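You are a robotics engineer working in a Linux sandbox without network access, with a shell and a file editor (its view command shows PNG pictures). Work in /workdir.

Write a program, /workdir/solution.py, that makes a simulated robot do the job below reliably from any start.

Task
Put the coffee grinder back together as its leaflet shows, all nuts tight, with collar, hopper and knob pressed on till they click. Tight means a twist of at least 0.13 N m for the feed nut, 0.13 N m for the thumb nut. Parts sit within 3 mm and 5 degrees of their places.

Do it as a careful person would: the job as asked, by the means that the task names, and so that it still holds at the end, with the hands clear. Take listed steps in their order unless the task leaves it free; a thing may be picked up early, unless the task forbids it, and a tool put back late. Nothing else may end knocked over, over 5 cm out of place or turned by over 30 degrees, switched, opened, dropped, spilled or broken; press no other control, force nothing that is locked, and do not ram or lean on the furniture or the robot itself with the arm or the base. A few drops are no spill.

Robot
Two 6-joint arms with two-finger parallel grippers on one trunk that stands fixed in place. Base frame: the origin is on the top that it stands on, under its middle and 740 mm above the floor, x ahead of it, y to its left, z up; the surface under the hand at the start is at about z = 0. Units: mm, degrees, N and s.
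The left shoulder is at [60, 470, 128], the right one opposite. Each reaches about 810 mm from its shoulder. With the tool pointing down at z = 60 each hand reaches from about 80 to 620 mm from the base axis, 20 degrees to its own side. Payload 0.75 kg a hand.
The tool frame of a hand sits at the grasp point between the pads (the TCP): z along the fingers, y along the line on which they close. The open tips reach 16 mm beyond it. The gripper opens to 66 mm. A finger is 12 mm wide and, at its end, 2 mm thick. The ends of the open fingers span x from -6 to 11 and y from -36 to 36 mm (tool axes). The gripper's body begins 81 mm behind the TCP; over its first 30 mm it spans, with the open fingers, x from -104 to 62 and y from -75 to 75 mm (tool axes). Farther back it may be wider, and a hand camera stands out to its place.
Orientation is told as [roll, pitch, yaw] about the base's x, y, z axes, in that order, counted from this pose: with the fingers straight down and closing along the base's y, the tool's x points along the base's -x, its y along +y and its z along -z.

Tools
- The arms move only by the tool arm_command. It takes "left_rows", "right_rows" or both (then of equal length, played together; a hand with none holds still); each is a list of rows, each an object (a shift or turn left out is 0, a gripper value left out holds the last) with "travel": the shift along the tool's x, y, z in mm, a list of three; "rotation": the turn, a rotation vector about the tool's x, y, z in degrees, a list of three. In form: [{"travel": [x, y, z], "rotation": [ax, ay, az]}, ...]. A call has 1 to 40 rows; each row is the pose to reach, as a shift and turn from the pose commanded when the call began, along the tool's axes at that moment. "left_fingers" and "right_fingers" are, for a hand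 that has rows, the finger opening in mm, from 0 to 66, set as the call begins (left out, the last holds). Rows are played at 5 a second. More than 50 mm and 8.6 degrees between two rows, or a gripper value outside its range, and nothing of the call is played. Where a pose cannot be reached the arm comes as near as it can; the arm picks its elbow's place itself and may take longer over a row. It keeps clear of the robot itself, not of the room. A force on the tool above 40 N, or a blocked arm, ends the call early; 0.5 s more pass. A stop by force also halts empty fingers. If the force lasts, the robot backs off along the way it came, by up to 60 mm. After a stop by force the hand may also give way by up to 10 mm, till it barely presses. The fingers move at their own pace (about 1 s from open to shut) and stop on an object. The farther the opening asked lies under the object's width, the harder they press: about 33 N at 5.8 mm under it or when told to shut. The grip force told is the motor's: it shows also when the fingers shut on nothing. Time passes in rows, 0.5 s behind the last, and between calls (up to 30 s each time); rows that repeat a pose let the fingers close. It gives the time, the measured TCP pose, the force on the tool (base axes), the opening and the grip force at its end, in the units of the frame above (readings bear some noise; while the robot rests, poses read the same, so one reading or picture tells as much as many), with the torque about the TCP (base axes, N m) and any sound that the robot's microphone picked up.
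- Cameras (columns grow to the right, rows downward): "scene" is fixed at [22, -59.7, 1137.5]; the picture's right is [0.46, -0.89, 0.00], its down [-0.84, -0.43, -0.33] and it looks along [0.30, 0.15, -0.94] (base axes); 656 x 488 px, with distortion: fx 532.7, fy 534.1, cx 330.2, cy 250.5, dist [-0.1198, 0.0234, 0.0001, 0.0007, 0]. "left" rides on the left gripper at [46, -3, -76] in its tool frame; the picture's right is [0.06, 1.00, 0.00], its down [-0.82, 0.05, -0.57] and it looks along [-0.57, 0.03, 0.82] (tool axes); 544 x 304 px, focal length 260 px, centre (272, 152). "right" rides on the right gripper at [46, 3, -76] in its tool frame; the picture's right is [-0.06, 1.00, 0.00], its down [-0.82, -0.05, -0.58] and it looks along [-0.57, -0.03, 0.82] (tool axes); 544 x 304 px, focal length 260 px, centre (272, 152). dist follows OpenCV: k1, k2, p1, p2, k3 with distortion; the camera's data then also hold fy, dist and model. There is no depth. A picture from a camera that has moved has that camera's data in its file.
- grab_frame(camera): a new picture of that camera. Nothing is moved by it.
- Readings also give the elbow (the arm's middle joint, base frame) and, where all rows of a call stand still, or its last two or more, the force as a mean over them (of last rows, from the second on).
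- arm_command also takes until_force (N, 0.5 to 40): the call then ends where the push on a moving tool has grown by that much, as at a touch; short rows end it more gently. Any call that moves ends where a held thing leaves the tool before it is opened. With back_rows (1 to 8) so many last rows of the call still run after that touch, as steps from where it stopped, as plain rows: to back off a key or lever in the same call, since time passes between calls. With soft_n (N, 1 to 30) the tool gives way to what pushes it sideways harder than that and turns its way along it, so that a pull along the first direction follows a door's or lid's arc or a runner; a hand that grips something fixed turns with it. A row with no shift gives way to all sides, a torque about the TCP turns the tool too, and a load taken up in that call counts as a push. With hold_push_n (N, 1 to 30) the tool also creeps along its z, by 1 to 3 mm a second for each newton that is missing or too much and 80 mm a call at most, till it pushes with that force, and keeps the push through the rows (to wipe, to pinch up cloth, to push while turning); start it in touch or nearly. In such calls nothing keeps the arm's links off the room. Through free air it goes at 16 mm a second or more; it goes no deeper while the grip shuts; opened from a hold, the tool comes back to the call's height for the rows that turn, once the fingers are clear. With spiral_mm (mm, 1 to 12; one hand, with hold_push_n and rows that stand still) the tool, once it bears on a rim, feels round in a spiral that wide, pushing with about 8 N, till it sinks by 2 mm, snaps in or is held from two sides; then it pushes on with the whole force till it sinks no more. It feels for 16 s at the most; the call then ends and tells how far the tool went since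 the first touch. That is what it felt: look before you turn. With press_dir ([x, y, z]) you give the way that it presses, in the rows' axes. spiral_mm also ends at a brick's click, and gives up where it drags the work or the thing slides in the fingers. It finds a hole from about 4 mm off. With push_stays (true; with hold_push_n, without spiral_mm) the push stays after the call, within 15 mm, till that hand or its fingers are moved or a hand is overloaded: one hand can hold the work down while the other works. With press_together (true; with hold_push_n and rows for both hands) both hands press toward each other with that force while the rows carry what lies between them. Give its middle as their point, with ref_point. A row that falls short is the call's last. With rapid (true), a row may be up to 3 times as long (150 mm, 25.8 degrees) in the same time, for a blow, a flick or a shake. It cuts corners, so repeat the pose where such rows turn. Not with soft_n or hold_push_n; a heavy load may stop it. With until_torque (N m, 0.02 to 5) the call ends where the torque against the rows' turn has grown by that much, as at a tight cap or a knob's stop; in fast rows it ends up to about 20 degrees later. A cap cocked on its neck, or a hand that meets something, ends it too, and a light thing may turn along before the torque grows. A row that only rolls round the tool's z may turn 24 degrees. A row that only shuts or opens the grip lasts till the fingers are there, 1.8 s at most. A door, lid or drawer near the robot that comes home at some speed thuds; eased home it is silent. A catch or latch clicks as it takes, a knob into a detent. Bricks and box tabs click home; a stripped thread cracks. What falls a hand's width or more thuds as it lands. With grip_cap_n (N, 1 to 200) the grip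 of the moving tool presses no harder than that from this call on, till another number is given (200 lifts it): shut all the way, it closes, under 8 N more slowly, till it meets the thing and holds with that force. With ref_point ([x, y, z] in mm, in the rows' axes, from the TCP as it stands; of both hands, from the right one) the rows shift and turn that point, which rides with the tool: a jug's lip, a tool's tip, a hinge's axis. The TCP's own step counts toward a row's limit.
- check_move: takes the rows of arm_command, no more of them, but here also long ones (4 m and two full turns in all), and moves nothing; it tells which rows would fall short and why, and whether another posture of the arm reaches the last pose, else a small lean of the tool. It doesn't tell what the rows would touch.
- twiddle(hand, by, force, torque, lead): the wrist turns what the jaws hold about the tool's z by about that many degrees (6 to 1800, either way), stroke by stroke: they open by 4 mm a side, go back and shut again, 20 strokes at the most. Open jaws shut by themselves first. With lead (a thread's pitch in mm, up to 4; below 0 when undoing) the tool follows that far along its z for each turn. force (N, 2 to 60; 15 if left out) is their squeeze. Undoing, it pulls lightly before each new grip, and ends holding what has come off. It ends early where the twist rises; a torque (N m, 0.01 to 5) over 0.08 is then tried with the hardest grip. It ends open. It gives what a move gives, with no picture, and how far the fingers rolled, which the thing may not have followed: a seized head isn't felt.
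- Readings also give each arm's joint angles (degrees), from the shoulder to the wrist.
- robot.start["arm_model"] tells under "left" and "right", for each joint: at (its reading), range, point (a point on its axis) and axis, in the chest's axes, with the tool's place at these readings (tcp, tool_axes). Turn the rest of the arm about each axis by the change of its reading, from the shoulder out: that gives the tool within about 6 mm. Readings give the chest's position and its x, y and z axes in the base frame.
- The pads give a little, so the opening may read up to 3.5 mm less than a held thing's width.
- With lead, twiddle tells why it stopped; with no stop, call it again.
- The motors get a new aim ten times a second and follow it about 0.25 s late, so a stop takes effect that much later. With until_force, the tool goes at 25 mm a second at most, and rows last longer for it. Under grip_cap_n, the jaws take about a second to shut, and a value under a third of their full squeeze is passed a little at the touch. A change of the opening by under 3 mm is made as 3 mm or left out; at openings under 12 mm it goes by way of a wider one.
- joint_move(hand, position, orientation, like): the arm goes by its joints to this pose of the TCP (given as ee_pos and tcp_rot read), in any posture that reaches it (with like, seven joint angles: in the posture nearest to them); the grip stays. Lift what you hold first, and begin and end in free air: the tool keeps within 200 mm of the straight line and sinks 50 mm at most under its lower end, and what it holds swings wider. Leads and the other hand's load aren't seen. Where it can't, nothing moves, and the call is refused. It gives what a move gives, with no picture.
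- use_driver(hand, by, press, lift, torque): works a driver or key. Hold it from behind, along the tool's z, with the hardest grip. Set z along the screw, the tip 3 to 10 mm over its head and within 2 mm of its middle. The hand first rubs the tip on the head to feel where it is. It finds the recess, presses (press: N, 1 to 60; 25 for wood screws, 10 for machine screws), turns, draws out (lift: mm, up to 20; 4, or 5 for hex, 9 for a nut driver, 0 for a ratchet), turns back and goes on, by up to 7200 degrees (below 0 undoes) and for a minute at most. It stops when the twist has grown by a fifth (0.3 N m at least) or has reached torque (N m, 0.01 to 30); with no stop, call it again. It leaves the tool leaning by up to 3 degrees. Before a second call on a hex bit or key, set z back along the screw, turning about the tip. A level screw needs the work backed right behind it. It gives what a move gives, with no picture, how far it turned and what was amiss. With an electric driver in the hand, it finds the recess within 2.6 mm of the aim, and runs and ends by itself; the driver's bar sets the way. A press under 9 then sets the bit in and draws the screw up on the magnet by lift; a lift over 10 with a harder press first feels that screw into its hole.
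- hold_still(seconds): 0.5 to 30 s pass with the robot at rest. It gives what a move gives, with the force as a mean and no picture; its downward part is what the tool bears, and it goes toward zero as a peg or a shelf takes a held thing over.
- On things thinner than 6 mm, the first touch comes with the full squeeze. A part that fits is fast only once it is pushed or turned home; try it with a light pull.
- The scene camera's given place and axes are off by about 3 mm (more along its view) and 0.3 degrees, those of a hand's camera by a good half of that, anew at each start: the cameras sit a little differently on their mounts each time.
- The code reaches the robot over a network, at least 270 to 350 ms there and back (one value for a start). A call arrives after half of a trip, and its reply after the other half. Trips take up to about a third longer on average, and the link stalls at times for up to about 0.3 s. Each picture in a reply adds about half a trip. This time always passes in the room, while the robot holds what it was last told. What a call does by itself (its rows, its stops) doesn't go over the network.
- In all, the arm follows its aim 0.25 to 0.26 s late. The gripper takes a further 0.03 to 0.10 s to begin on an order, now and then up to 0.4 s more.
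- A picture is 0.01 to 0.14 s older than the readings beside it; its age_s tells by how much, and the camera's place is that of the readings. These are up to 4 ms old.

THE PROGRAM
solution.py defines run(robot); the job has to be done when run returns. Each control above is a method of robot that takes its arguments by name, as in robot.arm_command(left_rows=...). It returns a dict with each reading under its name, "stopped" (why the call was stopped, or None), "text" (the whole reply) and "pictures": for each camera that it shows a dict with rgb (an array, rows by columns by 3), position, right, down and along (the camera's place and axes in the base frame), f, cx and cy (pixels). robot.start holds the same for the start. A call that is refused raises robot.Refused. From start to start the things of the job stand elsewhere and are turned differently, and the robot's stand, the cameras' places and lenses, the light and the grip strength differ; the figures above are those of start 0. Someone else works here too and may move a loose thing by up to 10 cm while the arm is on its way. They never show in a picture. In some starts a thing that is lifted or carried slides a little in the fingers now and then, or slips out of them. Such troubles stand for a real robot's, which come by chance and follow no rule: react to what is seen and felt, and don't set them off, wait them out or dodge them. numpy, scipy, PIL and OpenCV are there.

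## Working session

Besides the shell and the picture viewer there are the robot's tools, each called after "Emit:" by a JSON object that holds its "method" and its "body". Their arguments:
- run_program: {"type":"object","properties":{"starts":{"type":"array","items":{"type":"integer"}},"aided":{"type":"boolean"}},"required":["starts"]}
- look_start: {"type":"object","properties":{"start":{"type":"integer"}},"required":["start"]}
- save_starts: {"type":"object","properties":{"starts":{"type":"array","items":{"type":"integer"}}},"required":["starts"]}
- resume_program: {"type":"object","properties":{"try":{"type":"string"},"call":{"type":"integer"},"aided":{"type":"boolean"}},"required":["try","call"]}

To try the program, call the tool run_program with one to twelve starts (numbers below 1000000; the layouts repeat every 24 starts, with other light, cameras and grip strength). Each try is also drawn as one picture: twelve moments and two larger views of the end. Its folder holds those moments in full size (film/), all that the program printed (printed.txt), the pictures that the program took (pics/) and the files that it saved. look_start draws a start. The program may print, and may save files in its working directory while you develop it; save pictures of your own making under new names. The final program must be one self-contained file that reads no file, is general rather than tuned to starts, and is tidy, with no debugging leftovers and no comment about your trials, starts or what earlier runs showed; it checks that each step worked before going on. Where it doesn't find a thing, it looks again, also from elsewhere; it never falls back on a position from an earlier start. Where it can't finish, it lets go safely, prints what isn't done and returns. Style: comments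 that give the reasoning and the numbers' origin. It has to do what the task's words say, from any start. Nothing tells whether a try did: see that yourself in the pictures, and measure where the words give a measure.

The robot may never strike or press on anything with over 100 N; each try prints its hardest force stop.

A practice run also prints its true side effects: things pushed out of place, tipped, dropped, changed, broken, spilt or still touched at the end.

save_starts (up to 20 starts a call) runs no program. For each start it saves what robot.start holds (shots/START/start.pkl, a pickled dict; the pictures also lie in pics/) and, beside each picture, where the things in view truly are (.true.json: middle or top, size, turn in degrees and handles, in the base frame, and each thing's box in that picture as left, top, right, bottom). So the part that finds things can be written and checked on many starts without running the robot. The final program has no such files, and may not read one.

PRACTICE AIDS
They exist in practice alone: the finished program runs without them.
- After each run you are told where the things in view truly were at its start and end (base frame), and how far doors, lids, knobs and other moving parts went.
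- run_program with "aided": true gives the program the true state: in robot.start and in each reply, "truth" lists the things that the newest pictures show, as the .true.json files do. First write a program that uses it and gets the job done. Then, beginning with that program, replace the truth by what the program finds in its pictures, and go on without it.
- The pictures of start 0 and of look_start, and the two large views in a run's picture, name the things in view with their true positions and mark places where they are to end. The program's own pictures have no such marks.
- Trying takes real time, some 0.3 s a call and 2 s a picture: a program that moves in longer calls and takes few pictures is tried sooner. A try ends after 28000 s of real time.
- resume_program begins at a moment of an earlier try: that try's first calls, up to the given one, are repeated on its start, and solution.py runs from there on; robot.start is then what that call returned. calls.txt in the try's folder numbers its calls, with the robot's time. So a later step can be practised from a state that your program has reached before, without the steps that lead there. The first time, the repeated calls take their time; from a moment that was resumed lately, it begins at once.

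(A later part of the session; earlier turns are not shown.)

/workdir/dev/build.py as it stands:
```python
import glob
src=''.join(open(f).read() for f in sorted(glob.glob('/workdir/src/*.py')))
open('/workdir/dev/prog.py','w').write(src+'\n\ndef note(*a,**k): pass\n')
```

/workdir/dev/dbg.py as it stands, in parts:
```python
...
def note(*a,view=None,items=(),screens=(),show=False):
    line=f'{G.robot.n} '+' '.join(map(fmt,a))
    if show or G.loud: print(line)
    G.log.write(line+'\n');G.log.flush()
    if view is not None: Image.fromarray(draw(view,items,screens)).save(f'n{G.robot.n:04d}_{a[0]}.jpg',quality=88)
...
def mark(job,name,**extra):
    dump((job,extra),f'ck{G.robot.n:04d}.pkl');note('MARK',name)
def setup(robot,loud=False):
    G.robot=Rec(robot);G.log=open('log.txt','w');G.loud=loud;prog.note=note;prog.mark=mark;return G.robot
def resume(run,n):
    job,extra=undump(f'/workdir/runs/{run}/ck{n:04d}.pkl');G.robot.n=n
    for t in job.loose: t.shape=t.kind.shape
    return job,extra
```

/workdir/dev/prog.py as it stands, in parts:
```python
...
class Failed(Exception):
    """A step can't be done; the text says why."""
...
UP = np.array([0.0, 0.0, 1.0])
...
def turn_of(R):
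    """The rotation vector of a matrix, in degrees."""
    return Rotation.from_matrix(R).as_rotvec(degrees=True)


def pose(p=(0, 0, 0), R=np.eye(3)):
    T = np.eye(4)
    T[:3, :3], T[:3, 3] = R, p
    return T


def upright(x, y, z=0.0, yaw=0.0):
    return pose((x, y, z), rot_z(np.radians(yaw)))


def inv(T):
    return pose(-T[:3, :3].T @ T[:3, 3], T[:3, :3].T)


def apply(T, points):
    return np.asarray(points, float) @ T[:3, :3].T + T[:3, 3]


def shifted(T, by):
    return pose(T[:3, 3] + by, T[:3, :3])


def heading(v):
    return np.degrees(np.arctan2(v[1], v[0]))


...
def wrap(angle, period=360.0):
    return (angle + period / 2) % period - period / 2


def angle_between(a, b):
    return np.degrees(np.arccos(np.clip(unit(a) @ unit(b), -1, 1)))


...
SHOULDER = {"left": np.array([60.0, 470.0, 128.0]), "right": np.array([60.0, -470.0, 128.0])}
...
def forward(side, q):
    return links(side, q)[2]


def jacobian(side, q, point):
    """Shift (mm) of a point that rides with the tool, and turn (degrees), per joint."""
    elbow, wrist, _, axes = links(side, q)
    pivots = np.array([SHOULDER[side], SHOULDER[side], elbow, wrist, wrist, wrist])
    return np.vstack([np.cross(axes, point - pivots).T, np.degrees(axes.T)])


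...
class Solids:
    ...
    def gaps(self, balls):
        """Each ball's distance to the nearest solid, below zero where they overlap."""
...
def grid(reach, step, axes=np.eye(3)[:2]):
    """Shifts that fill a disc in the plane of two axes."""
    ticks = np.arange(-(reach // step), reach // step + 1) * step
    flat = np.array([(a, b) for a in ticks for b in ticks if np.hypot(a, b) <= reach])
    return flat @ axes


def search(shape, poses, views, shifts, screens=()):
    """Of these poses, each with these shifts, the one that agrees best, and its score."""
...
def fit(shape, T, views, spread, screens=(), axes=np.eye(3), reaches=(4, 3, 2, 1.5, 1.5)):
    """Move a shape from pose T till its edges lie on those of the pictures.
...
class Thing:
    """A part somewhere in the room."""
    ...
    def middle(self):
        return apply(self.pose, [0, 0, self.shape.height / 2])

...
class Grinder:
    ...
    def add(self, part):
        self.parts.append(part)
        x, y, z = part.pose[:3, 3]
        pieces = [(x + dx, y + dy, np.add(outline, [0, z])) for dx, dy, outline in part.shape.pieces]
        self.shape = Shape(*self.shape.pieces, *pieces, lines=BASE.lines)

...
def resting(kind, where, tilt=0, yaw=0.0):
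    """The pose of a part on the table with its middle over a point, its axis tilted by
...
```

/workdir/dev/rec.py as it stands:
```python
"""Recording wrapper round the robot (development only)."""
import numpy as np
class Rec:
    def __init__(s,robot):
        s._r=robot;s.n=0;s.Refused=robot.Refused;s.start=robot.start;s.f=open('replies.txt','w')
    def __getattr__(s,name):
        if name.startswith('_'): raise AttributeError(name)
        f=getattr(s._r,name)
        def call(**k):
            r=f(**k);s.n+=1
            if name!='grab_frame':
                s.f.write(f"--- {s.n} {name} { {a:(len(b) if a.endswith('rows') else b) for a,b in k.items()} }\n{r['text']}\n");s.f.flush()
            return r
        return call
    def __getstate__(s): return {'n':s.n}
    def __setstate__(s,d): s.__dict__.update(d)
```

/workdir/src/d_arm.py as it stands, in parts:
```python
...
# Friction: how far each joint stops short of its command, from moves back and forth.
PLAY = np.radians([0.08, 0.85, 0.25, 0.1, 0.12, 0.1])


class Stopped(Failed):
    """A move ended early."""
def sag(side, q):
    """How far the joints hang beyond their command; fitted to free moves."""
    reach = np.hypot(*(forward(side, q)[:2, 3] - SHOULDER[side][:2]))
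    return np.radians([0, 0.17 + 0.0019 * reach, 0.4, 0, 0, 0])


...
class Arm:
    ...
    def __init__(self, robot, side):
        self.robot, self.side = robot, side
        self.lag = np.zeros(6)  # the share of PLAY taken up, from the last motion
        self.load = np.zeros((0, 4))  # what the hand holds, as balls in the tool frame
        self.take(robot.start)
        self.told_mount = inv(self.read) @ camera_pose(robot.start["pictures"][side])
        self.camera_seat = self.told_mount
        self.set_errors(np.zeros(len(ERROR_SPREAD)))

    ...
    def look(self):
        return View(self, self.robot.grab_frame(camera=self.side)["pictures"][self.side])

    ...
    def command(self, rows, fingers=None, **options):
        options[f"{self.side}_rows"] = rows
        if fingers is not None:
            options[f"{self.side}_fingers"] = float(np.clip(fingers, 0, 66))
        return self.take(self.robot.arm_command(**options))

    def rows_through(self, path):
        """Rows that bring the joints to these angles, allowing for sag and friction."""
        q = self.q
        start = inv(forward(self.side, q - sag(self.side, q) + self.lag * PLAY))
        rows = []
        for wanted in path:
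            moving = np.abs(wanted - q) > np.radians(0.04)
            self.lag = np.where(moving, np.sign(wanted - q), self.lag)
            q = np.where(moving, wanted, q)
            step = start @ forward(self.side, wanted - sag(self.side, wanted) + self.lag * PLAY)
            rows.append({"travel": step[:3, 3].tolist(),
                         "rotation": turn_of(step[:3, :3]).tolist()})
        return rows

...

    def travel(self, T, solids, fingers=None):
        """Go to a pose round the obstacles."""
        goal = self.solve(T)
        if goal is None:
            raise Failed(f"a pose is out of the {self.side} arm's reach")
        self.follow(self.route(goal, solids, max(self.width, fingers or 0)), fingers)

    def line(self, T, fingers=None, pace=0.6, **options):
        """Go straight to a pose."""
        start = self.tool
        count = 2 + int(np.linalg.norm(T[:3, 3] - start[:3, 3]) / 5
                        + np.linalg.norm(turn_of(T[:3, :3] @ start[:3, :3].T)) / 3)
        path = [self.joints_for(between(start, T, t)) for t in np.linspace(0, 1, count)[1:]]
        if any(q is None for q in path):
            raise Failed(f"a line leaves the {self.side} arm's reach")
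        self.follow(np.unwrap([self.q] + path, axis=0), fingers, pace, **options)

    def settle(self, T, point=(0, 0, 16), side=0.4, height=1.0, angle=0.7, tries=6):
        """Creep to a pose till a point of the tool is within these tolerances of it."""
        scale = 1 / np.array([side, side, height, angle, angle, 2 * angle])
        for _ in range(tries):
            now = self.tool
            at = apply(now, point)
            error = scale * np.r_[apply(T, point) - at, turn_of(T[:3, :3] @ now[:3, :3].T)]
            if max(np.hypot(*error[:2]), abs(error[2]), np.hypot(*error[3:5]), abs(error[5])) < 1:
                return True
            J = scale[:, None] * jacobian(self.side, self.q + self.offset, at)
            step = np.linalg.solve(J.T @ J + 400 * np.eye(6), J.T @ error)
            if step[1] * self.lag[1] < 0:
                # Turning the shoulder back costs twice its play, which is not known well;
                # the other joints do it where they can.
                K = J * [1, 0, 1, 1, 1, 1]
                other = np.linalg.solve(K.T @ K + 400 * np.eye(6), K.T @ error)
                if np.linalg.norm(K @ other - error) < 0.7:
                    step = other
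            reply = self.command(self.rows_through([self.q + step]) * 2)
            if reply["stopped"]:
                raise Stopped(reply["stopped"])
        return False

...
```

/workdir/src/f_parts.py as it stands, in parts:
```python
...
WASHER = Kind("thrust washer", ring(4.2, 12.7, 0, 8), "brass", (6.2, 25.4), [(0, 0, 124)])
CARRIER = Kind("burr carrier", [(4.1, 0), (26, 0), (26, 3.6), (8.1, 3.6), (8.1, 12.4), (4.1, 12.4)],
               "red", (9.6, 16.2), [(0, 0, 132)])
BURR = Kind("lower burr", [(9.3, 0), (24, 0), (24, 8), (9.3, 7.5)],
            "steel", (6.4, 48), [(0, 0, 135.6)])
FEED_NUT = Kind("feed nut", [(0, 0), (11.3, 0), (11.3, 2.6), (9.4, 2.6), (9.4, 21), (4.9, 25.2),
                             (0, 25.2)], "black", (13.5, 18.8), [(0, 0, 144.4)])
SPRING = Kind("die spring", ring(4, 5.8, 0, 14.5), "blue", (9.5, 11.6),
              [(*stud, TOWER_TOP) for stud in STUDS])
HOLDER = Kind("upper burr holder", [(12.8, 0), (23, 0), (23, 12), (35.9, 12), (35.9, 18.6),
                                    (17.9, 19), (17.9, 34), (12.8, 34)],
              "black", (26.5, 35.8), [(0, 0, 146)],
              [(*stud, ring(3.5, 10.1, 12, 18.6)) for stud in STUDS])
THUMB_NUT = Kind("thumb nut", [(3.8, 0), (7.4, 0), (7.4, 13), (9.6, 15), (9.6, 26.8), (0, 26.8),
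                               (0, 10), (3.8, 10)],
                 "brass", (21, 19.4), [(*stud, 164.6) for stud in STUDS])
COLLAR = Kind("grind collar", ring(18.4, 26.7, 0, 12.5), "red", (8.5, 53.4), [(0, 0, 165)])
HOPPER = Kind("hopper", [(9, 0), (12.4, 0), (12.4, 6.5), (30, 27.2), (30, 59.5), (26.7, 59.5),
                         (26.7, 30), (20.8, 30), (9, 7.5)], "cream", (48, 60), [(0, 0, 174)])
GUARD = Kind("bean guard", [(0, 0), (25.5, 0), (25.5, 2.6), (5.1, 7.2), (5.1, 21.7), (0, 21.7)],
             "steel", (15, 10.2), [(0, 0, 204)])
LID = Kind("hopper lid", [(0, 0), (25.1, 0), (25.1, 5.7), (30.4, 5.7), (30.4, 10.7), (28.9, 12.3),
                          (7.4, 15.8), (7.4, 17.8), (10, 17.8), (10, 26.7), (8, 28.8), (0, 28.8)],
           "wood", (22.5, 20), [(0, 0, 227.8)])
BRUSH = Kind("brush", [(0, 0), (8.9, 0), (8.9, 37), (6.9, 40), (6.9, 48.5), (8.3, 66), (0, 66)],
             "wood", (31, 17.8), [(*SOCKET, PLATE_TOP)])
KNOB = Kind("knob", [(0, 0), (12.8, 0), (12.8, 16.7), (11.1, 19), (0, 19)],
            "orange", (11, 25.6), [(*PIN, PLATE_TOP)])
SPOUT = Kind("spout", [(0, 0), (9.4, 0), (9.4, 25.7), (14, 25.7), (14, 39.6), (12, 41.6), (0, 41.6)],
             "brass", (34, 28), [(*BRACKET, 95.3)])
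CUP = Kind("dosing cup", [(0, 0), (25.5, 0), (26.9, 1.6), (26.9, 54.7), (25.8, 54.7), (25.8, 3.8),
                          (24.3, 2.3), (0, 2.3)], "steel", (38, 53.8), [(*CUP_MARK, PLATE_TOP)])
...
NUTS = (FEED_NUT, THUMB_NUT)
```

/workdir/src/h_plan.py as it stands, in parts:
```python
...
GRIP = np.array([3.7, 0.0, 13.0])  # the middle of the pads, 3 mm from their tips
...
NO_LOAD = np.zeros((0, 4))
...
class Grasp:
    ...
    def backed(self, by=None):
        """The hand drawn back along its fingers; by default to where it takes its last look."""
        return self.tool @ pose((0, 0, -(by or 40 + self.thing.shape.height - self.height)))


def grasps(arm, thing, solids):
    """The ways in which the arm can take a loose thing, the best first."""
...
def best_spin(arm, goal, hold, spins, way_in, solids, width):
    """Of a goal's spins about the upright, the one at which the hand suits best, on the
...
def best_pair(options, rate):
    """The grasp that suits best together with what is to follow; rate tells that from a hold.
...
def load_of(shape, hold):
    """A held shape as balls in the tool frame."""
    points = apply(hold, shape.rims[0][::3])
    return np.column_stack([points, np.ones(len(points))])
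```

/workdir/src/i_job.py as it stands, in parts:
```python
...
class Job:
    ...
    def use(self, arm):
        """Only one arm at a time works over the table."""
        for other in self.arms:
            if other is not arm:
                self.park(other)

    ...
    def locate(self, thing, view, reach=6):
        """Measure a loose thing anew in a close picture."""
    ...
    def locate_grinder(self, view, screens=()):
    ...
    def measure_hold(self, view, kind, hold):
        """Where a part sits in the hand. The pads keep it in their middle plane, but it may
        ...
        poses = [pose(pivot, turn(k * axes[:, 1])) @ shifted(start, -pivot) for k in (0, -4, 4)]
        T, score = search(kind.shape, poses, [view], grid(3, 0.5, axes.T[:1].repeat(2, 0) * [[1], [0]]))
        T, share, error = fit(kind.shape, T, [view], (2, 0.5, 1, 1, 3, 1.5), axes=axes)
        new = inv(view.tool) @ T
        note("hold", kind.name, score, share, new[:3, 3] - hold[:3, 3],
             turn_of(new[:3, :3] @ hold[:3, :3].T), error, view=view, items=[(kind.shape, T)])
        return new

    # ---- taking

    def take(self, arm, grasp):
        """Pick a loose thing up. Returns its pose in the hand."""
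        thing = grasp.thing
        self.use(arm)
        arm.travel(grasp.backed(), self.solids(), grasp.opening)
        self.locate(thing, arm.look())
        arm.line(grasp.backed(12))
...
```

Emit:
{"method": "resume_program", "body": {"try": "016_start0", "call": 80}}

```text
start 0: the program ran to its end; ended at 261 s after 36 calls; force stops 0; side effects: gr washer is still touched; picture: runs/020_start0/film.png
truly, at the start (base frame, mm): grinder motor base middle [315.0, 67.0, 88.0], turned 91.0 degrees; thrust washer middle [423.0, 463.0, 4.0], turned 69.0 degrees; burr carrier middle [177.0, 326.0, 6.0], turned 45.0 degrees; lower burr middle [132.0, 170.0, 4.0], turned 175.0 degrees; die spring middle [276.0, 280.0, 8.0], turned 89.0 degrees; die spring middle [409.0, 538.0, 8.0], turned -146.0 degrees; die spring middle [256.0, 418.0, 8.0], turned -59.0 degrees; upper burr holder middle [382.0, 274.0, 17.0], turned -129.0 degrees; bean guard middle [135.0, 15.0, 11.0], turned 105.0 degrees; hopper lid middle [318.0, -289.0, 15.0], turned -136.0 degrees; grounds spout middle [443.0, 114.0, 21.0], turned -70.0 degrees; cleaning brush middle [406.0, -103.0, 34.0], turned -165.0 degrees; dosing cup middle [465.0, -178.0, 28.0], turned 102.0 degrees; feed nut middle [237.0, 204.0, 13.0], turned -142.0 degrees; thumb nut middle [591.0, -40.0, 10.0], turned 97.0 degrees; thumb nut middle [511.0, 128.0, 10.0], turned -69.0 degrees
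truly, at the end (base frame, mm): grinder motor base middle [315.0, 67.0, 88.0], turned 91.0 degrees; thrust washer middle [279.0, 70.0, 172.0], turned 14.0 degrees; burr carrier middle [177.0, 326.0, 6.0], turned 45.0 degrees; lower burr middle [132.0, 170.0, 4.0], turned 175.0 degrees; die spring middle [409.0, 538.0, 8.0], turned -146.0 degrees; upper burr holder middle [382.0, 274.0, 17.0], turned -129.0 degrees; bean guard middle [135.0, 15.0, 11.0], turned 105.0 degrees; hopper lid middle [318.0, -289.0, 15.0], turned -136.0 degrees; grounds spout middle [443.0, 114.0, 21.0], turned -70.0 degrees; cleaning brush middle [406.0, -103.0, 34.0], turned -165.0 degrees; dosing cup middle [465.0, -178.0, 28.0], turned 102.0 degrees; feed nut middle [237.0, 204.0, 13.0], turned -142.0 degrees; thumb nut middle [591.0, -40.0, 10.0], turned 97.0 degrees; thumb nut middle [511.0, 128.0, 10.0], turned -69.0 degrees; thumb nut middle [91.0, -101.0, 10.0], turned -16.0 degrees; grind collar middle [212.0, -155.0, 7.0], turned 90.0 degrees
go 0 0 2 [ 0.13 -0.36 -4.57  5.04] [-2.6  1.  26.8] [-1. -1. -7.] 194.1
go 0 0 2 [ 0.16 -0.28 -4.82  5.21] [-2.4  1.3 27.5] [-0. -1. -5.] 195.3
hold [ 0.14 -0.39 -4.92  5.22] [-2.2  1.1 28.9] [ 2. -1. -4.] 198.2
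hold [ 0.21 -0.58 -5.13  5.3 ] [-2.2  1.4 31.5] [ 5. -0. -2.] 207.0
go 0 0 2 [ 0.22 -0.67 -5.04  5.21] [-2.3  1.5 31.7] [ 4. -0. -1.] 208.2
go 0 0 20 [ 0.23 -0.74 -5.12  5.26] [-2.3  1.6 32.7] [ 4.  1. -1.] 213.0
go 0 0 2 [ 0.24 -0.76 -5.13  5.29] [-2.4  1.6 32.9] [ 5. -1. -1.] 214.2
go 20 0 3 [ 0.14 -0.78 -1.56  1.64] [-1.1  0.8 14.4] [15. -1.  5.] 215.7
go 0 0 2 [ 0.12 -0.82 -1.48  1.6 ] [-1.3  0.7 14.3] [13.  0.  5.] 216.9
go 0 0 2 [ 0.11 -0.83 -1.46  1.59] [-1.4  0.6 14.3] [12.  2.  4.] 218.1
hold [ 0.07 -0.89 -1.37  1.56] [-1.6  0.3 14.3] [10. -1.  3.] 220.9
hold [ 0.03 -1.08 -1.14  1.42] [-2.1  0.  14.6] [ 7. -0.  1.] 229.8
go 0 0 2 [ 0.02 -1.09 -1.14  1.43] [-2.2 -0.  14.7] [5. 0. 0.] 231.0
go 0 0 20 [ 0.01 -1.1  -1.19  1.48] [-2.2 -0.1 15. ] [ 5. -1. -1.] 235.8
go 0 0 2 [ 0.   -1.11 -1.19  1.5 ] [-2.3 -0.2 15.1] [5. 1. 0.] 237.0
go 1 0 2 [ 0.   -1.15 -1.14  1.39] [-2.1 -0.2 15.2] [6. 0. 2.] 238.2
go 1 0 2 [ 0.01 -1.17 -1.11  1.38] [-2.2 -0.1 15.2] [6. 1. 2.] 239.4
go 1 0 2 [ 0.01 -1.17 -1.09  1.26] [-1.9 -0.1 15.1] [ 9. -0.  3.] 240.7
go 1 0 2 [ 0.02 -1.19 -1.04  1.23] [-2.  -0.1 15. ] [ 8. -0.  3.] 241.9
go 1 0 2 [ 0.02 -1.17 -1.03  1.1 ] [-1.5 -0.1 14.8] [11. -0.  5.] 243.1
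go 1 0 2 [ 0.04 -1.2  -0.91  0.9 ] [-1.3  0.1 14.4] [ 9. -0.  4.] 244.3
go 1 0 2 [ 0.04 -1.2  -0.87  0.87] [-1.3  0.1 14.2] [ 8. -0.  4.] 245.5
go 1 0 2 [ 0.05 -1.22 -0.8   0.82] [-1.4  0.2 14. ] [7. 1. 4.] 246.8
go 1 0 2 [ 0.   -1.21 -0.61  0.53] [-1.  -0.1 13. ] [8. 1. 6.] 248.0
go 1 0 2 [-0.01 -1.25 -0.36  0.21] [-0.8 -0.2 12. ] [8. 0. 3.] 249.2
go 0 0.5 2 [-0.01 -1.23  0.16 -0.02] [-1.7 -0.3  9.1] [11.  1.  4.] 250.4
go 0 0.5 2 [-0.02 -1.26  0.22 -0.06] [-1.9 -0.3  9. ] [ 8. -1.  2.] 251.6
go 0 0.5 2 [-0.02 -1.22  0.17  0.05] [-2.  -0.4  8.9] [6. 1. 2.] 252.8
go 0 0.5 2 [-0.   -1.3   0.7  -0.21] [-3.1 -0.2  6.7] [11.  1.  4.] 254.0
go 0 0.5 2 [ 0.   -1.32  0.73 -0.22] [-3.2 -0.2  6.7] [8. 1. 2.] 255.2
go 0 0.5 2 [-0.   -1.35  0.78 -0.23] [-3.3 -0.2  6.7] [10. -0.  3.] 256.5
go 0 0.5 2 [-0.01 -1.38  0.99 -0.22] [-4.2 -0.3  5.8] [13.  0.  4.] 257.7
go 0 0.5 2 [-0.01 -1.43  1.09 -0.26] [-4.4 -0.3  5.7] [12. -0.  4.] 258.9
go 0 0.5 2 [-0.01 -1.4   1.27 -0.27] [-5.  -0.4  4.6] [16.  0.  4.] 260.1
go 0 0.5 2 [ 0.1  -1.39  1.39 -0.4 ] [-4.9  0.5  3.9] [13. -1.  4.] 261.3
```

```bash
cd /workdir; python - <<'E'
s=open('src/d_arm.py').read()
s=s.replace('''PLAY = np.radians([0.08, 0.85, 0.25, 0.1, 0.12, 0.1])
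''','''PLAY = np.radians([0.12, 0.85, 0.25, 0.18, 0.12, 0.1])
STIFFNESS = 1000 * np.array([43, 265, 227, 10.4, 37.1, 10.4])  # N mm a radian
''')
s=s.replace('''        self.load = np.zeros((0, 4))  # what''','''        self.strain = np.zeros(6)  # how far the command lies beyond what the hand touches
        self.load = np.zeros((0, 4))  # what''')
a=s.index('    def rows_through(');b=s.index('    def travel(')
s=s[:a]+'''    def rows_through(self, path, strains):
        """Rows that bring the joints to these angles, allowing for sag and friction."""
        def commanded():
            return forward(self.side, q - sag(self.side, q) + self.lag * PLAY + self.strain)

        q = self.q
        start, rows = inv(commanded()), []
        for wanted, self.strain in zip(path, strains):
            self.lag = np.where(np.abs(wanted - q) > np.radians(0.04), np.sign(wanted - q), self.lag)
            q = wanted
            step = start @ commanded()
            rows.append({"travel": step[:3, 3].tolist(),
                         "rotation": turn_of(step[:3, :3]).tolist()})
        return rows

    def check(self, reply):
        if reply["stopped"]:
            # The robot has taken the measured pose for its command.
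            self.lag, self.strain = np.zeros(6), sag(self.side, self.q)
            raise Stopped(reply["stopped"])

    def follow(self, path, fingers=None, pace=1.0, strain=None, **options):
        """Run along a dense joint path, easing in and out.

        With a strain, the hand is expected to touch something: the command ends that far
        beyond the path, and what the joints then fall short is kept in mind, so that the
        next free move can take it back.
        """
        poses = [forward(self.side, q) for q in path]
        # At full pace a row takes 28 mm, 5.5 degrees of turn or 6 of a joint, which
        # leaves room under the robot's limits for taking up the play.
        effort = np.cumsum([0] + [
            max(np.linalg.norm(b[:3, 3] - a[:3, 3]) / 28,
                np.linalg.norm(turn_of(b[:3, :3] @ a[:3, :3].T)) / 5.5,
                np.degrees(np.abs(qb - qa).max()) / 6, 1e-6) / pace
            for a, b, qa, qb in zip(poses, poses[1:], path, path[1:])])
        change = (0 if strain is None else strain) - self.strain
        count = max(effort[-1] - 1.3, np.degrees(np.abs(change).max()) - 1, 0)
        steps = np.r_[0.5, np.ones(int(np.ceil(count))), 0.6, 0.2]
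        shares = np.cumsum(steps) / steps.sum()
        stops = np.column_stack([np.interp(shares * effort[-1], effort, joint)
                                 for joint in np.transpose(path)])
        strains = self.strain + np.outer(shares, change)
        # 30 rows turn by less than half a circle, so their rotation vectors don't wrap.
        for part in np.array_split(np.arange(len(stops)), -(-len(stops) // 30)):
            self.check(self.command(self.rows_through(stops[part], strains[part]), fingers, **options))
            fingers = None
        if strain is not None:
            self.strain = self.strain + stops[-1] - self.q

    def strain_for(self, force, point):
        """The joints are springs: this strain pushes a point of the room with that force,
        and with no torque, where a command that merely lies deeper would tip the hand."""
        return jacobian(self.side, self.q + self.offset, point)[:3].T @ force / STIFFNESS

    def relax(self):
        """Take the strain and the friction's lag out of the command, so that the hand stays
        where it is when it lets go."""
        self.strain, self.lag = self.strain + self.lag * PLAY, np.zeros(6)
        self.follow([self.q, self.q])

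'''+s[b:]
s=s.replace('''            reply = self.command(self.rows_through([self.q + step]) * 2)
            if reply["stopped"]:
                raise Stopped(reply["stopped"])
''','''            self.check(self.command(self.rows_through([self.q + step], [np.zeros(6)]) * 2))
''')
s=s.replace("def line(self, T, fingers=None, pace=0.6, **options):","def line(self, T, fingers=None, pace=0.6, strain=None, **options):")
s=s.replace("self.follow(np.unwrap([self.q] + path, axis=0), fingers, pace, **options)","self.follow(np.unwrap([self.q] + path, axis=0), fingers, pace, strain, **options)")
s=s.replace("side=0.4, height=1.0, angle=0.7, tries=6","side=0.6, height=1.0, angle=1.0, tries=4")
open('src/d_arm.py','w').write(s)

s=open('src/f_parts.py').read()
s+='''# How far above its seat a part has to start, to be clear of what it goes over or into.
ENTRY = {WASHER: 31, CARRIER: 23, BURR: 19.4, FEED_NUT: 10.6, SPRING: 32, HOLDER: 23.6,
         THUMB_NUT: 10.4, COLLAR: 15, HOPPER: 6, GUARD: 29.5, LID: 5.7, BRUSH: 17.7, KNOB: 11,
         SPOUT: 25.7, CUP: 7}
'''
open('src/f_parts.py','w').write(s)

s=open('src/i_job.py').read()
a=s.index('    # ---- taking')
s=s[:a]+'''    # ---- taking and setting down

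    def take(self, arm, grasp):
        """Pick a loose thing up. Returns its pose in the hand."""
        thing = grasp.thing
        self.use(arm)
        arm.travel(grasp.backed(), self.solids(), grasp.opening)
        self.locate(thing, arm.look())
        arm.line(grasp.backed(12))
        arm.settle(grasp.backed(12), GRIP, 1.5, 3.0, 2.0, 2)
        arm.line(grasp.tool, pace=0.3)
        arm.settle(grasp.tool, GRIP, 1.0, 0.9, 2.0, 3)
        arm.fingers(0)
        note("shut", arm.width, grasp.width, inv(grasp.tool)[:3] @ arm.tool[:, 3])
        hold = inv(arm.tool) @ thing.pose
        hold[1, 3] -= apply(hold, [0, 0, grasp.height])[1]
        self.loose.remove(thing)
        arm.load = load_of(thing.shape, hold)
        arm.line(shifted(arm.tool, 30 * UP), pace=0.4)
        return self.measure_hold(arm.look(), thing.kind, hold)

    def lower(self, arm, tool, beyond=5.0):
        """Lower the hand toward a pose till it is there or rests on something. Its command
        leads by 10 mm at most, which makes some 8 N. Returns the height that is left."""
        left, resting_for = (arm.tool - tool)[2, 3], 0
        while resting_for < 2 and left > 0.3 - beyond:
            arm.line(shifted(tool, max(left - 10, -beyond) * UP), pace=0.3, strain=0)
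            before, left = left, (arm.tool - tool)[2, 3]
            note("lower", (arm.tool - tool)[:3, 3], arm.force)
            resting_for = resting_for + 1 if before - left < 0.7 else 0
            if resting_for and left < 1.5:
                break
        return left

    def let_go(self, arm, opening, way_out):
        arm.relax()
        arm.fingers(opening)
        arm.load = NO_LOAD
        arm.line(shifted(arm.tool, way_out), pace=0.4)

    def spots(self, arm, thing, solids):
        """Bare places that both this arm and the left one reach well, the best first."""
        points = np.array([(x, y, 15, 0) for x in range(90, 480, 10) for y in range(-150, 560, 10)])
        room = solids.gaps(points) - thing.shape.radius
        own, left = (np.linalg.norm(points[:, :2] - SHOULDER[side][:2], axis=1)
                     for side in (arm.side, "left"))
        good = (np.minimum(room, 70) - 0.25 * np.maximum(own - 470, 0) - 0.4 * np.maximum(left - 470, 0)
                - 0.5 * np.maximum(260 - left, 0)
                - 0.03 * np.linalg.norm(points[:, :2] - thing.middle[:2], axis=1))
        found = []
        for k in np.argsort(-good):
            if room[k] > 20 and left[k] < 545 and all(
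                    np.linalg.norm(points[k, :2] - other) > 45 for other, _ in found):
                found.append((points[k, :2], 0.1 * (good[k] - 70)))
                if len(found) == 5:
                    break
        return found

    def stage(self, thing, keep_clear=Solids()):
        """Stand a thing where the left hand can take it straight from above. Where no hand can
        stand it up at once, it is laid where that will be easy."""
        solids = self.solids(thing)
        for tilt in (0, 90) if thing.tilt > 20 else (0,):
            plans = []
            for arm in self.arms:
                spots = self.spots(arm, thing, solids + keep_clear)

                def rate(hold, width):
                    best = -np.inf, None
                    for spot, bonus in spots:
                        goal = resting(thing.kind, spot, tilt, heading(spot - SHOULDER["left"][:2]))
                        spins = (-20, 0, 20, 160, 180, 200) if tilt else range(0, 360, 20)
                        good, goal = best_spin(arm, goal, hold, spins, np.outer([0, 30], UP),
                                               solids, width + 10)
                        best = max(best, (good + bonus, goal), key=lambda b: b[0])
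                    return best

                plans.append((*best_pair(grasps(arm, thing, solids), rate), arm))
            good, grasp, goal, arm = max(plans, key=lambda p: p[0])
            if grasp:
                break
        else:
            raise Failed(f"no hand can bring the {thing.kind.name} nearer")
        note("stage", thing.kind.name, arm.side, good, grasp.yaw, grasp.lean, grasp.width, goal[:3, 3], tilt)
        planned = grasp.hold
        hold = self.take(arm, grasp)
        arm.travel(shifted(goal @ inv(planned), 25 * UP), self.solids())
        hold = self.measure_hold(arm.look(), thing.kind, hold)
        tool = aligned(goal, hold, arm.tool) @ inv(hold)
        arm.line(shifted(tool, 6 * UP), pace=0.4)
        arm.settle(shifted(tool, 6 * UP), GRIP, 2.0, 3.0, 1.5, 2)
        self.lower(arm, tool, 2.5)
        thing.pose = shifted(goal, (arm.tool - tool)[:3, 3] * [1, 1, 0])
        self.let_go(arm, min(66, grasp.width + 10), -45 * arm.tool[:3, 2])
        self.loose.append(thing)

    # ---- the leaflet's steps

    def fetch(self, kind, seat):
        """Take a part of that kind in the left hand, in a way that suits its seat.

        Returns its pose in the hand and the hand's pose at the seat.
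        """
        arm, goal = self.left, self.grinder.pose @ seat
        for _ in range(4):
            things = [thing for thing in self.loose if thing.kind is kind]
            plans = [(-np.inf, None, None)]
            for thing in (thing for thing in things if thing.tilt < 20):
                solids = self.solids(thing)
                options = [g for g in grasps(arm, thing, solids) if not (kind in NUTS and g.lean)]
                plans.append(best_pair(options, lambda hold, width: best_spin(
                    arm, goal, hold, range(0, 360, 10 if kind.round else 120), way_in(kind, self.grinder),
                    solids, width + 4)))
            good, grasp, spun = max(plans, key=lambda p: p[0])
            if grasp:
                note("fetch", kind.name, good, grasp.yaw, grasp.lean, grasp.merit,
                     heading(spun[:, 0]) - heading(goal[:, 0]))
                tool = spun @ inv(grasp.hold)
                return self.take(arm, grasp), tool
            self.stage(min(things, key=lambda t: (t.tilt > 20, np.linalg.norm(t.middle - SHOULDER["left"]))))
        raise Failed(f"the {kind.name} can't be taken so that it can be put in")

    def sight(self, kind, seat, hold, tool):
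        """Measure the held part and the grinder in one picture, so that what the arm is off by
        cancels. Returns the hold, and the hand's pose that seats the part."""
        view = self.left.look()
        hold = self.measure_hold(view, kind, hold)
        self.locate_grinder(view, [(kind.shape, view.tool @ hold)])
        return hold, aligned(self.grinder.pose @ seat, hold, tool, kind.round) @ inv(hold)

    def hover(self, kind, seat):
        arm = self.left
        hold, tool = self.fetch(kind, seat)
        arm.travel(shifted(tool, way_in(kind, self.grinder)[-1]), self.solids())
        return self.sight(kind, seat, hold, tool)

    def insert(self, kind, seat, hold, tool):
        arm, entry = self.left, ENTRY[kind]
        over = shifted(tool, (entry + 4) * UP)
        arm.line(over, pace=0.4)
        arm.settle(over, hold[:3, 3], 0.6, 2.5, 1.0)
        note("over", (arm.tool - tool)[:3, 3], turn_of(arm.tool[:3, :3] @ tool[:3, :3].T))
        if kind is BURR:
            return self.lower(arm, shifted(tool, 4 * UP), 0)
        return self.lower(arm, tool)

    def inspect(self, kind, seat, view):
        """Where a part is seen to be, in the grinder's frame, and how sure that is."""
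        grinder = self.grinder
        self.locate_grinder(view, [(kind.shape, grinder.pose @ seat)])
        T, score = search(kind.shape, [grinder.pose @ shifted(seat, z * UP) for z in (0, 2, 4, 7, 10)],
                          [view], grid(2, 0.5), [grinder.screen])
        T, share, error = fit(kind.shape, T, [view], (1, 1, 2, 2, 2, 1), [grinder.screen])
        T = inv(grinder.pose) @ T
        note("inspect", kind.name, score, share, T[:3, 3] - seat[:3, 3], angle_between(T[:3, 2], UP),
             error, view=view, items=[(kind.shape, grinder.pose @ T)], screens=[grinder.screen])
        return T, share
'''
open('src/i_job.py','w').write(s)
s=open('src/h_plan.py').read()
s+='''

def aligned(goal, hold, tool, round_part=True):
    """A goal pose of a held part, spun about its own axis so that the hand is turned as in
    that pose of the tool. A part with three ears may be spun by thirds only."""
    M = goal[:3, :3].T @ tool[:3, :3] @ hold[:3, :3]
    spin = np.degrees(np.arctan2(M[1, 0] - M[0, 1], M[0, 0] + M[1, 1]))
    return goal @ upright(0, 0, 0, spin if round_part else spin - wrap(spin, 120))


def way_in(kind, grinder):
    """Places on a part's way to its seat, as shifts from there, the nearest first."""
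    if kind is CUP:  # the spout hangs over its place
        return [0 * UP, 11 * UP, 11 * UP + 45 * grinder.pose[:3, 0]]
    # The fingers don't fit between the burr and the chamber's wall: it falls the last 4 mm.
    first = 4 if kind is BURR else 0
    # The collar and the hopper come in over the thumb nuts.
    last = {COLLAR: 36, HOPPER: 27}.get(kind, ENTRY[kind] + 11)
    return np.outer([first, last / 2, last], UP)
'''
open('src/h_plan.py','w').write(s)
E
python dev/build.py
cat > solution.py <<'E'
import sys; sys.path.insert(0,'/workdir/dev')
from dbg import *
def run(robot):
    robot=setup(robot,True);job,x=resume('016_start0',66);arm=job.left
    for a in job.arms: a.strain=np.zeros(6)
    for kind in (WASHER,CARRIER,BURR):
        seat=kind.seats[0]
        hold,tool=job.hover(kind,seat);mark(job,'hover',hold=hold,tool=tool)
        job.insert(kind,seat,hold,tool)
        job.let_go(arm,kind.grip_width+4,(ENTRY[kind]+25)*UP);arm.fingers(66)
        job.inspect(kind,seat,arm.look());job.grinder.add(Thing(kind,seat));mark(job,'seated')
    kind=FEED_NUT;seat=kind.seats[0]
    hold,tool=job.hover(kind,seat);mark(job,'hover',hold=hold,tool=tool)
    job.insert(kind,seat,hold,tool);mark(job,'touch',hold=hold,tool=tool)
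E
```

```text
(no output)
```

Emit:
{"method": "resume_program", "body": {"try": "016_start0", "call": 66}}

```text
start 0: the program ran to its end; ended at 297 s after 91 calls; force stops 0; side effects: gr feed is still touched; picture: runs/021_start0/film.png
truly, at the start (base frame, mm): grinder motor base middle [315.0, 67.0, 88.0], turned 91.0 degrees; thrust washer middle [423.0, 463.0, 4.0], turned 69.0 degrees; burr carrier middle [177.0, 326.0, 6.0], turned 45.0 degrees; lower burr middle [132.0, 170.0, 4.0], turned 175.0 degrees; die spring middle [276.0, 280.0, 8.0], turned 89.0 degrees; die spring middle [409.0, 538.0, 8.0], turned -146.0 degrees; die spring middle [256.0, 418.0, 8.0], turned -59.0 degrees; upper burr holder middle [382.0, 274.0, 17.0], turned -129.0 degrees; bean guard middle [135.0, 15.0, 11.0], turned 105.0 degrees; hopper lid middle [318.0, -289.0, 15.0], turned -136.0 degrees; grounds spout middle [443.0, 114.0, 21.0], turned -70.0 degrees; cleaning brush middle [406.0, -103.0, 34.0], turned -165.0 degrees; dosing cup middle [465.0, -178.0, 28.0], turned 102.0 degrees; feed nut middle [237.0, 204.0, 13.0], turned -142.0 degrees; thumb nut middle [591.0, -40.0, 10.0], turned 97.0 degrees; thumb nut middle [511.0, 128.0, 10.0], turned -69.0 degrees
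truly, at the end (base frame, mm): grinder motor base middle [315.0, 67.0, 88.0], turned 91.0 degrees; burr carrier middle [281.0, 66.0, 139.0], turned 25.0 degrees; lower burr middle [99.0, 104.0, 4.0], turned 176.0 degrees; die spring middle [409.0, 538.0, 8.0], turned -146.0 degrees; upper burr holder middle [382.0, 274.0, 17.0], turned -129.0 degrees; bean guard middle [135.0, 15.0, 11.0], turned 105.0 degrees; hopper lid middle [318.0, -289.0, 15.0], turned -136.0 degrees; grounds spout middle [443.0, 114.0, 21.0], turned -70.0 degrees; cleaning brush middle [406.0, -103.0, 34.0], turned -165.0 degrees; dosing cup middle [465.0, -178.0, 28.0], turned 102.0 degrees; feed nut middle [281.0, 66.0, 164.0], turned -171.0 degrees; thumb nut middle [591.0, -40.0, 10.0], turned 97.0 degrees; thumb nut middle [511.0, 128.0, 10.0], turned -69.0 degrees; thumb nut middle [91.0, -101.0, 10.0], turned -16.0 degrees; grind collar middle [212.0, -155.0, 7.0], turned 90.0 degrees; bean hopper middle [508.0, 2.0, 30.0], turned -173.0 degrees
9.7] [-0.6 -0.5 4.4]
81 lower [0.3 0.9 23.9] [1.4 -3.1 5.3]
82 lower [-0.3 0.4 17.2] [3.4 -3.5 4.8]
83 lower [-0.1 0.3 11.5] [1.7 -4.0 5.1]
84 lower [0.1 -0.1 5.7] [0.9 -2.1 4.3]
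85 lower [0.1 -0.3 1.9] [0.4 -3.0 8.2]
86 lower [0.2 -0.4 1.4] [4.1 -7.6 16.0]
91 grinder 0.64 0.70 [-0.2 0.1 0.1] -0.04 [0.1 0.1 0.1 0.1]
91 inspect thrust washer 0.58 0.82 [0.1 0.3 2.7] 1.22 [0.2 0.3 0.9 1.4 1.3 1.0]
91 MARK seated
91 fetch burr carrier 15.43 315 0 9.69 -20.00
93 locate burr carrier 0.64 0.81 [0.1 0.5 0.1] 0.24
99 shut 16.80 16.20 [0.3 0.2 0.5]
101 hold burr carrier 0.57 0.63 [-0.2 0.5 -0.0] [-0.3 -0.2 -0.0] [0.1 0.1 0.2 0.6 0.5 1.5]
103 hold burr carrier 0.56 0.59 [0.1 0.1 -0.1] [0.1 0.2 0.0] [0.1 0.1 0.3 0.6 0.5 1.5]
103 grinder 0.66 0.79 [0.2 0.1 -0.5] 0.00 [0.1 0.1 0.2 0.1]
103 MARK hover
104 over [-0.1 0.3 25.9] [0.2 -0.0 0.2]
105 lower [0.7 -1.8 19.0] [0.4 -2.9 5.1]
106 lower [0.5 -1.2 11.5] [6.7 -13.7 5.9]
107 lower [0.5 -0.6 4.2] [5.1 -11.9 3.7]
108 lower [-0.3 -0.6 1.7] [4.5 -8.1 17.1]
109 lower [-0.3 -0.6 1.7] [-3.1 2.7 9.4]
110 lower [-0.3 -0.6 1.7] [-2.3 2.6 9.2]
115 grinder 0.66 0.77 [-0.0 -0.2 0.6] 0.09 [0.1 0.1 0.1 0.1]
115 inspect burr carrier 0.47 0.79 [0.2 -0.0 1.6] 0.56 [0.1 0.1 0.4 0.6 0.6 1.0]
115 MARK seated
115 fetch lower burr 10.13 285 0 9.96 10.00
117 locate lower burr 0.52 0.78 [0.1 0.6 0.1] 0.28
123 shut 0.00 48 [-1.1 -0.1 -0.6]
125 hold lower burr 0.00 0.02 [-0.7 0.0 -0.1] [0.0 4.2 -0.0] [0.6 0.4 0.9 1.0 2.6 1.5]
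127 hold lower burr 0.19 0.21 [2.1 -0.2 0.6] [-0.2 -3.6 0.0] [0.2 0.2 0.7 0.9 1.7 1.5]
127 grinder 0.67 0.73 [-0.0 -0.1 -0.3] -0.11 [0.1 0.0 0.1 0.1]
127 MARK hover
132 over [-0.2 -0.5 23.5] [-0.5 0.2 -0.3]
133 lower [1.4 1.0 11.6] [3.0 -3.1 8.9]
134 lower [1.7 0.4 11.5] [3.8 -4.7 20.1]
135 lower [1.7 0.5 11.5] [3.0 -2.4 20.3]
140 grinder 0.68 0.80 [0.2 0.1 0.4] 0.07 [0.0 0.1 0.2 0.1]
140 inspect lower burr 0.60 0.66 [-1.1 2.6 5.0] 1.46 [0.1 0.2 0.5 1.3 1.3 1.0]
140 MARK seated
140 fetch feed nut 17.28 330 0 9.81 -30.00
142 locate feed nut 0.45 0.56 [-0.1 0.4 0.0] 0.43
148 shut 17.40 18.80 [0.0 -0.7 0.8]
150 hold feed nut 0.39 0.56 [0.1 0.4 0.1] [0.2 0.4 0.0] [0.2 0.2 0.6 0.6 0.6 1.5]
152 hold feed nut 0.42 0.51 [0.0 -0.0 -0.4] [-0.0 -0.5 -0.0] [0.3 0.2 0.6 0.6 0.6 1.5]
152 grinder 0.64 0.65 [-0.2 0.1 -0.3] -0.12 [0.0 0.1 0.2 0.1]
152 MARK hover
154 over [-0.1 0.3 13.4] [-0.0 -0.0 0.3]
155 lower [-0.2 -0.0 8.0] [3.6 -5.5 11.4]
156 lower [-0.2 -0.0 7.8] [3.7 -5.9 17.6]
157 lower [-0.2 -0.0 7.8] [3.3 -6.0 18.0]
157 MARK touch
```

```bash
cd /workdir; cat > solution.py <<'E'
import sys; sys.path.insert(0,'/workdir/dev')
from dbg import *
def extra(r): return [l for l in r['text'].split('\n') if not l.startswith(('left_','right_','chest','t:','left joints'))]
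def run(robot):
    robot=setup(robot,True);job,x=resume('021_start0',157);arm=job.left;tool=x['tool']
    def w(s): note(s,(arm.tool-tool)[:3,3],turn_of(arm.tool[:3,:3]@tool[:3,:3].T),arm.force,np.array(arm.reply['left_torque'])*100,arm.width,arm.reply['t'])
    arm.line(arm.tool,strain=arm.strain_for(-3*UP,arm.tool[:3,3]));w('light')
    for k in range(4):
        r=arm.take(robot.twiddle(hand='left',by=720,force=15,torque=0.2,lead=1.5));w('twiddle');print(extra(r),r['stopped'],[k for k in r if not k.startswith(('left','right'))])
        v=arm.look();T,sh,e=fit(FEED_NUT.shape,search(FEED_NUT.shape,[job.grinder.pose@shifted(FEED_NUT.seats[0],z*UP) for z in range(-2,10)],[v],grid(1,.5))[0],[v],(.5,.5,2,0,0,0));note('nut',(inv(job.grinder.pose)@T)[:3,3],sh,view=v,items=[(FEED_NUT.shape,T)])
E
```

```text
(no output)
```

Emit:
{"method": "resume_program", "body": {"try": "021_start0", "call": 157}}

```text
start 0: the program ran to its end; ended at 410 s after 9 calls; force stops 0; side effects: gr feed is still touched; picture: runs/022_start0/film.png
truly, at the start (base frame, mm): grinder motor base middle [315.0, 67.0, 88.0], turned 91.0 degrees; thrust washer middle [423.0, 463.0, 4.0], turned 69.0 degrees; burr carrier middle [177.0, 326.0, 6.0], turned 45.0 degrees; lower burr middle [132.0, 170.0, 4.0], turned 175.0 degrees; die spring middle [276.0, 280.0, 8.0], turned 89.0 degrees; die spring middle [409.0, 538.0, 8.0], turned -146.0 degrees; die spring middle [256.0, 418.0, 8.0], turned -59.0 degrees; upper burr holder middle [382.0, 274.0, 17.0], turned -129.0 degrees; bean guard middle [135.0, 15.0, 11.0], turned 105.0 degrees; hopper lid middle [318.0, -289.0, 15.0], turned -136.0 degrees; grounds spout middle [443.0, 114.0, 21.0], turned -70.0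 degrees; cleaning brush middle [406.0, -103.0, 34.0], turned -165.0 degrees; dosing cup middle [465.0, -178.0, 28.0], turned 102.0 degrees; feed nut middle [237.0, 204.0, 13.0], turned -142.0 degrees; thumb nut middle [591.0, -40.0, 10.0], turned 97.0 degrees; thumb nut middle [511.0, 128.0, 10.0], turned -69.0 degrees
truly, at the end (base frame, mm): grinder motor base middle [315.0, 67.0, 88.0], turned 91.0 degrees; burr carrier middle [281.0, 66.0, 139.0], turned 25.0 degrees; lower burr middle [99.0, 104.0, 4.0], turned 176.0 degrees; die spring middle [409.0, 538.0, 8.0], turned -146.0 degrees; upper burr holder middle [382.0, 274.0, 17.0], turned -129.0 degrees; bean guard middle [135.0, 15.0, 11.0], turned 105.0 degrees; hopper lid middle [318.0, -289.0, 15.0], turned -136.0 degrees; grounds spout middle [443.0, 114.0, 21.0], turned -70.0 degrees; cleaning brush middle [406.0, -103.0, 34.0], turned -165.0 degrees; dosing cup middle [465.0, -178.0, 28.0], turned 102.0 degrees; feed nut middle [281.0, 66.0, 164.0], turned 25.0 degrees; thumb nut middle [591.0, -40.0, 10.0], turned 97.0 degrees; thumb nut middle [511.0, 128.0, 10.0], turned -69.0 degrees; thumb nut middle [91.0, -101.0, 10.0], turned -16.0 degrees; grind collar middle [212.0, -155.0, 7.0], turned 90.0 degrees; bean hopper middle [508.0, 2.0, 30.0], turned -173.0 degrees
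158 light [-0.2 -0.2 7.6] [-0.7 -0.3 -0.2] [0.4 0.1 2.8] [-23.0 -5.0 0.0] 17.40 298.70
159 twiddle [-1.6 1.5 11.9] [1.6 0.5 -177.0] [-0.1 3.5 -0.3] [-35.0 5.0 1.0] 17.80 329.20
['fingers rolled: 153.0', 'strokes: 5', 'stopped: the arm has no room for the strokes'] the arm has no room for the strokes ['stopped', 'text', 't', 'chest position', 'chest axes', 'fingers rolled', 'strokes', 'pictures']
160 nut [0.1 -0.2 151.3] 0.57
161 twiddle [-1.7 2.2 11.4] [3.1 1.4 -177.6] [1.8 0.7 0.2] [0.0 24.0 -5.0] 18.00 355.70
['fingers rolled: 3.0', 'strokes: 3', 'stopped: the arm has no room for the strokes'] the arm has no room for the strokes ['stopped', 'text', 't', 'chest position', 'chest axes', 'fingers rolled', 'strokes', 'pictures']
162 nut [0.1 -0.3 151.6] 0.57
163 twiddle [-2.6 3.0 9.8] [3.7 1.9 -177.9] [2.6 0.2 1.5] [-1.0 23.0 2.0] 18.00 383.40
['fingers rolled: 13.0', 'strokes: 3', 'stopped: the arm has no room for the strokes'] the arm has no room for the strokes ['stopped', 'text', 't', 'chest position', 'chest axes', 'fingers rolled', 'strokes', 'pictures']
164 nut [0.3 -0.3 151.7] 0.57
165 twiddle [-2.9 2.5 7.8] [5.0 2.3 -178.2] [7.5 -12.7 9.4] [28.0 33.0 7.0] 18.60 408.90
['fingers rolled: 3.0', 'strokes: 3', 'stopped: the arm has no room for the strokes'] the arm has no room for the strokes ['stopped', 'text', 't', 'chest position', 'chest axes', 'fingers rolled', 'strokes', 'pictures']
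166 nut [0.2 -0.2 151.7] 0.56
```

```bash
cd /workdir/runs; grep -E "^---|left_joint|allow" 022_start0/replies.txt | grep -v "right joints"; ls 022_start0 022_start0/film; cat 022_start0/calls.txt | tail -12
```

```text
--- 158 arm_command {'left_rows': 3}
left_joint angles: [61.3, 19.1, 0.0, 73.8, 1.5, 84.8, 1.0]
left joints allow a turn about the tool's z of: [170.0, -170.0]
--- 159 twiddle {'hand': 'left', 'by': 720, 'force': 15, 'torque': 0.2, 'lead': 1.5}
left_joint angles: [61.7, 18.8, 0.0, 73.4, 0.7, 85.7, -175.4]
--- 161 twiddle {'hand': 'left', 'by': 720, 'force': 15, 'torque': 0.2, 'lead': 1.5}
left_joint angles: [62.3, 18.7, 0.0, 73.8, -0.5, 85.5, -175.5]
--- 163 twiddle {'hand': 'left', 'by': 720, 'force': 15, 'torque': 0.2, 'lead': 1.5}
left_joint angles: [62.5, 18.5, 0.0, 74.2, -0.9, 85.3, -175.4]
--- 165 twiddle {'hand': 'left', 'by': 720, 'force': 15, 'torque': 0.2, 'lead': 1.5}
left_joint angles: [63.0, 18.5, 0.0, 74.7, -1.9, 84.8, -175.3]
022_start0:
calls.txt
film
film.png
log.txt
n0160_nut.jpg
n0162_nut.jpg
n0164_nut.jpg
n0166_nut.jpg
pics
printed.txt
replies.txt
solution.py

022_start0/film:
00_139s.png
01_162s.png
02_171s.png
03_192s.png
04_208s.png
05_234s.png
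06_249s.png
07_278s.png
08_293s.png
09_356s.png
10_383s.png
11_410s.png
155 294.5 s arm_command
156 295.9 s arm_command
157 297.3 s arm_command
158 298.7 s arm_command
159 329.2 s twiddle
160 329.6 s grab_frame
161 355.7 s twiddle
162 356.0 s grab_frame
163 383.4 s twiddle
164 383.7 s grab_frame
165 408.9 s twiddle
166 409.2 s grab_frame
```

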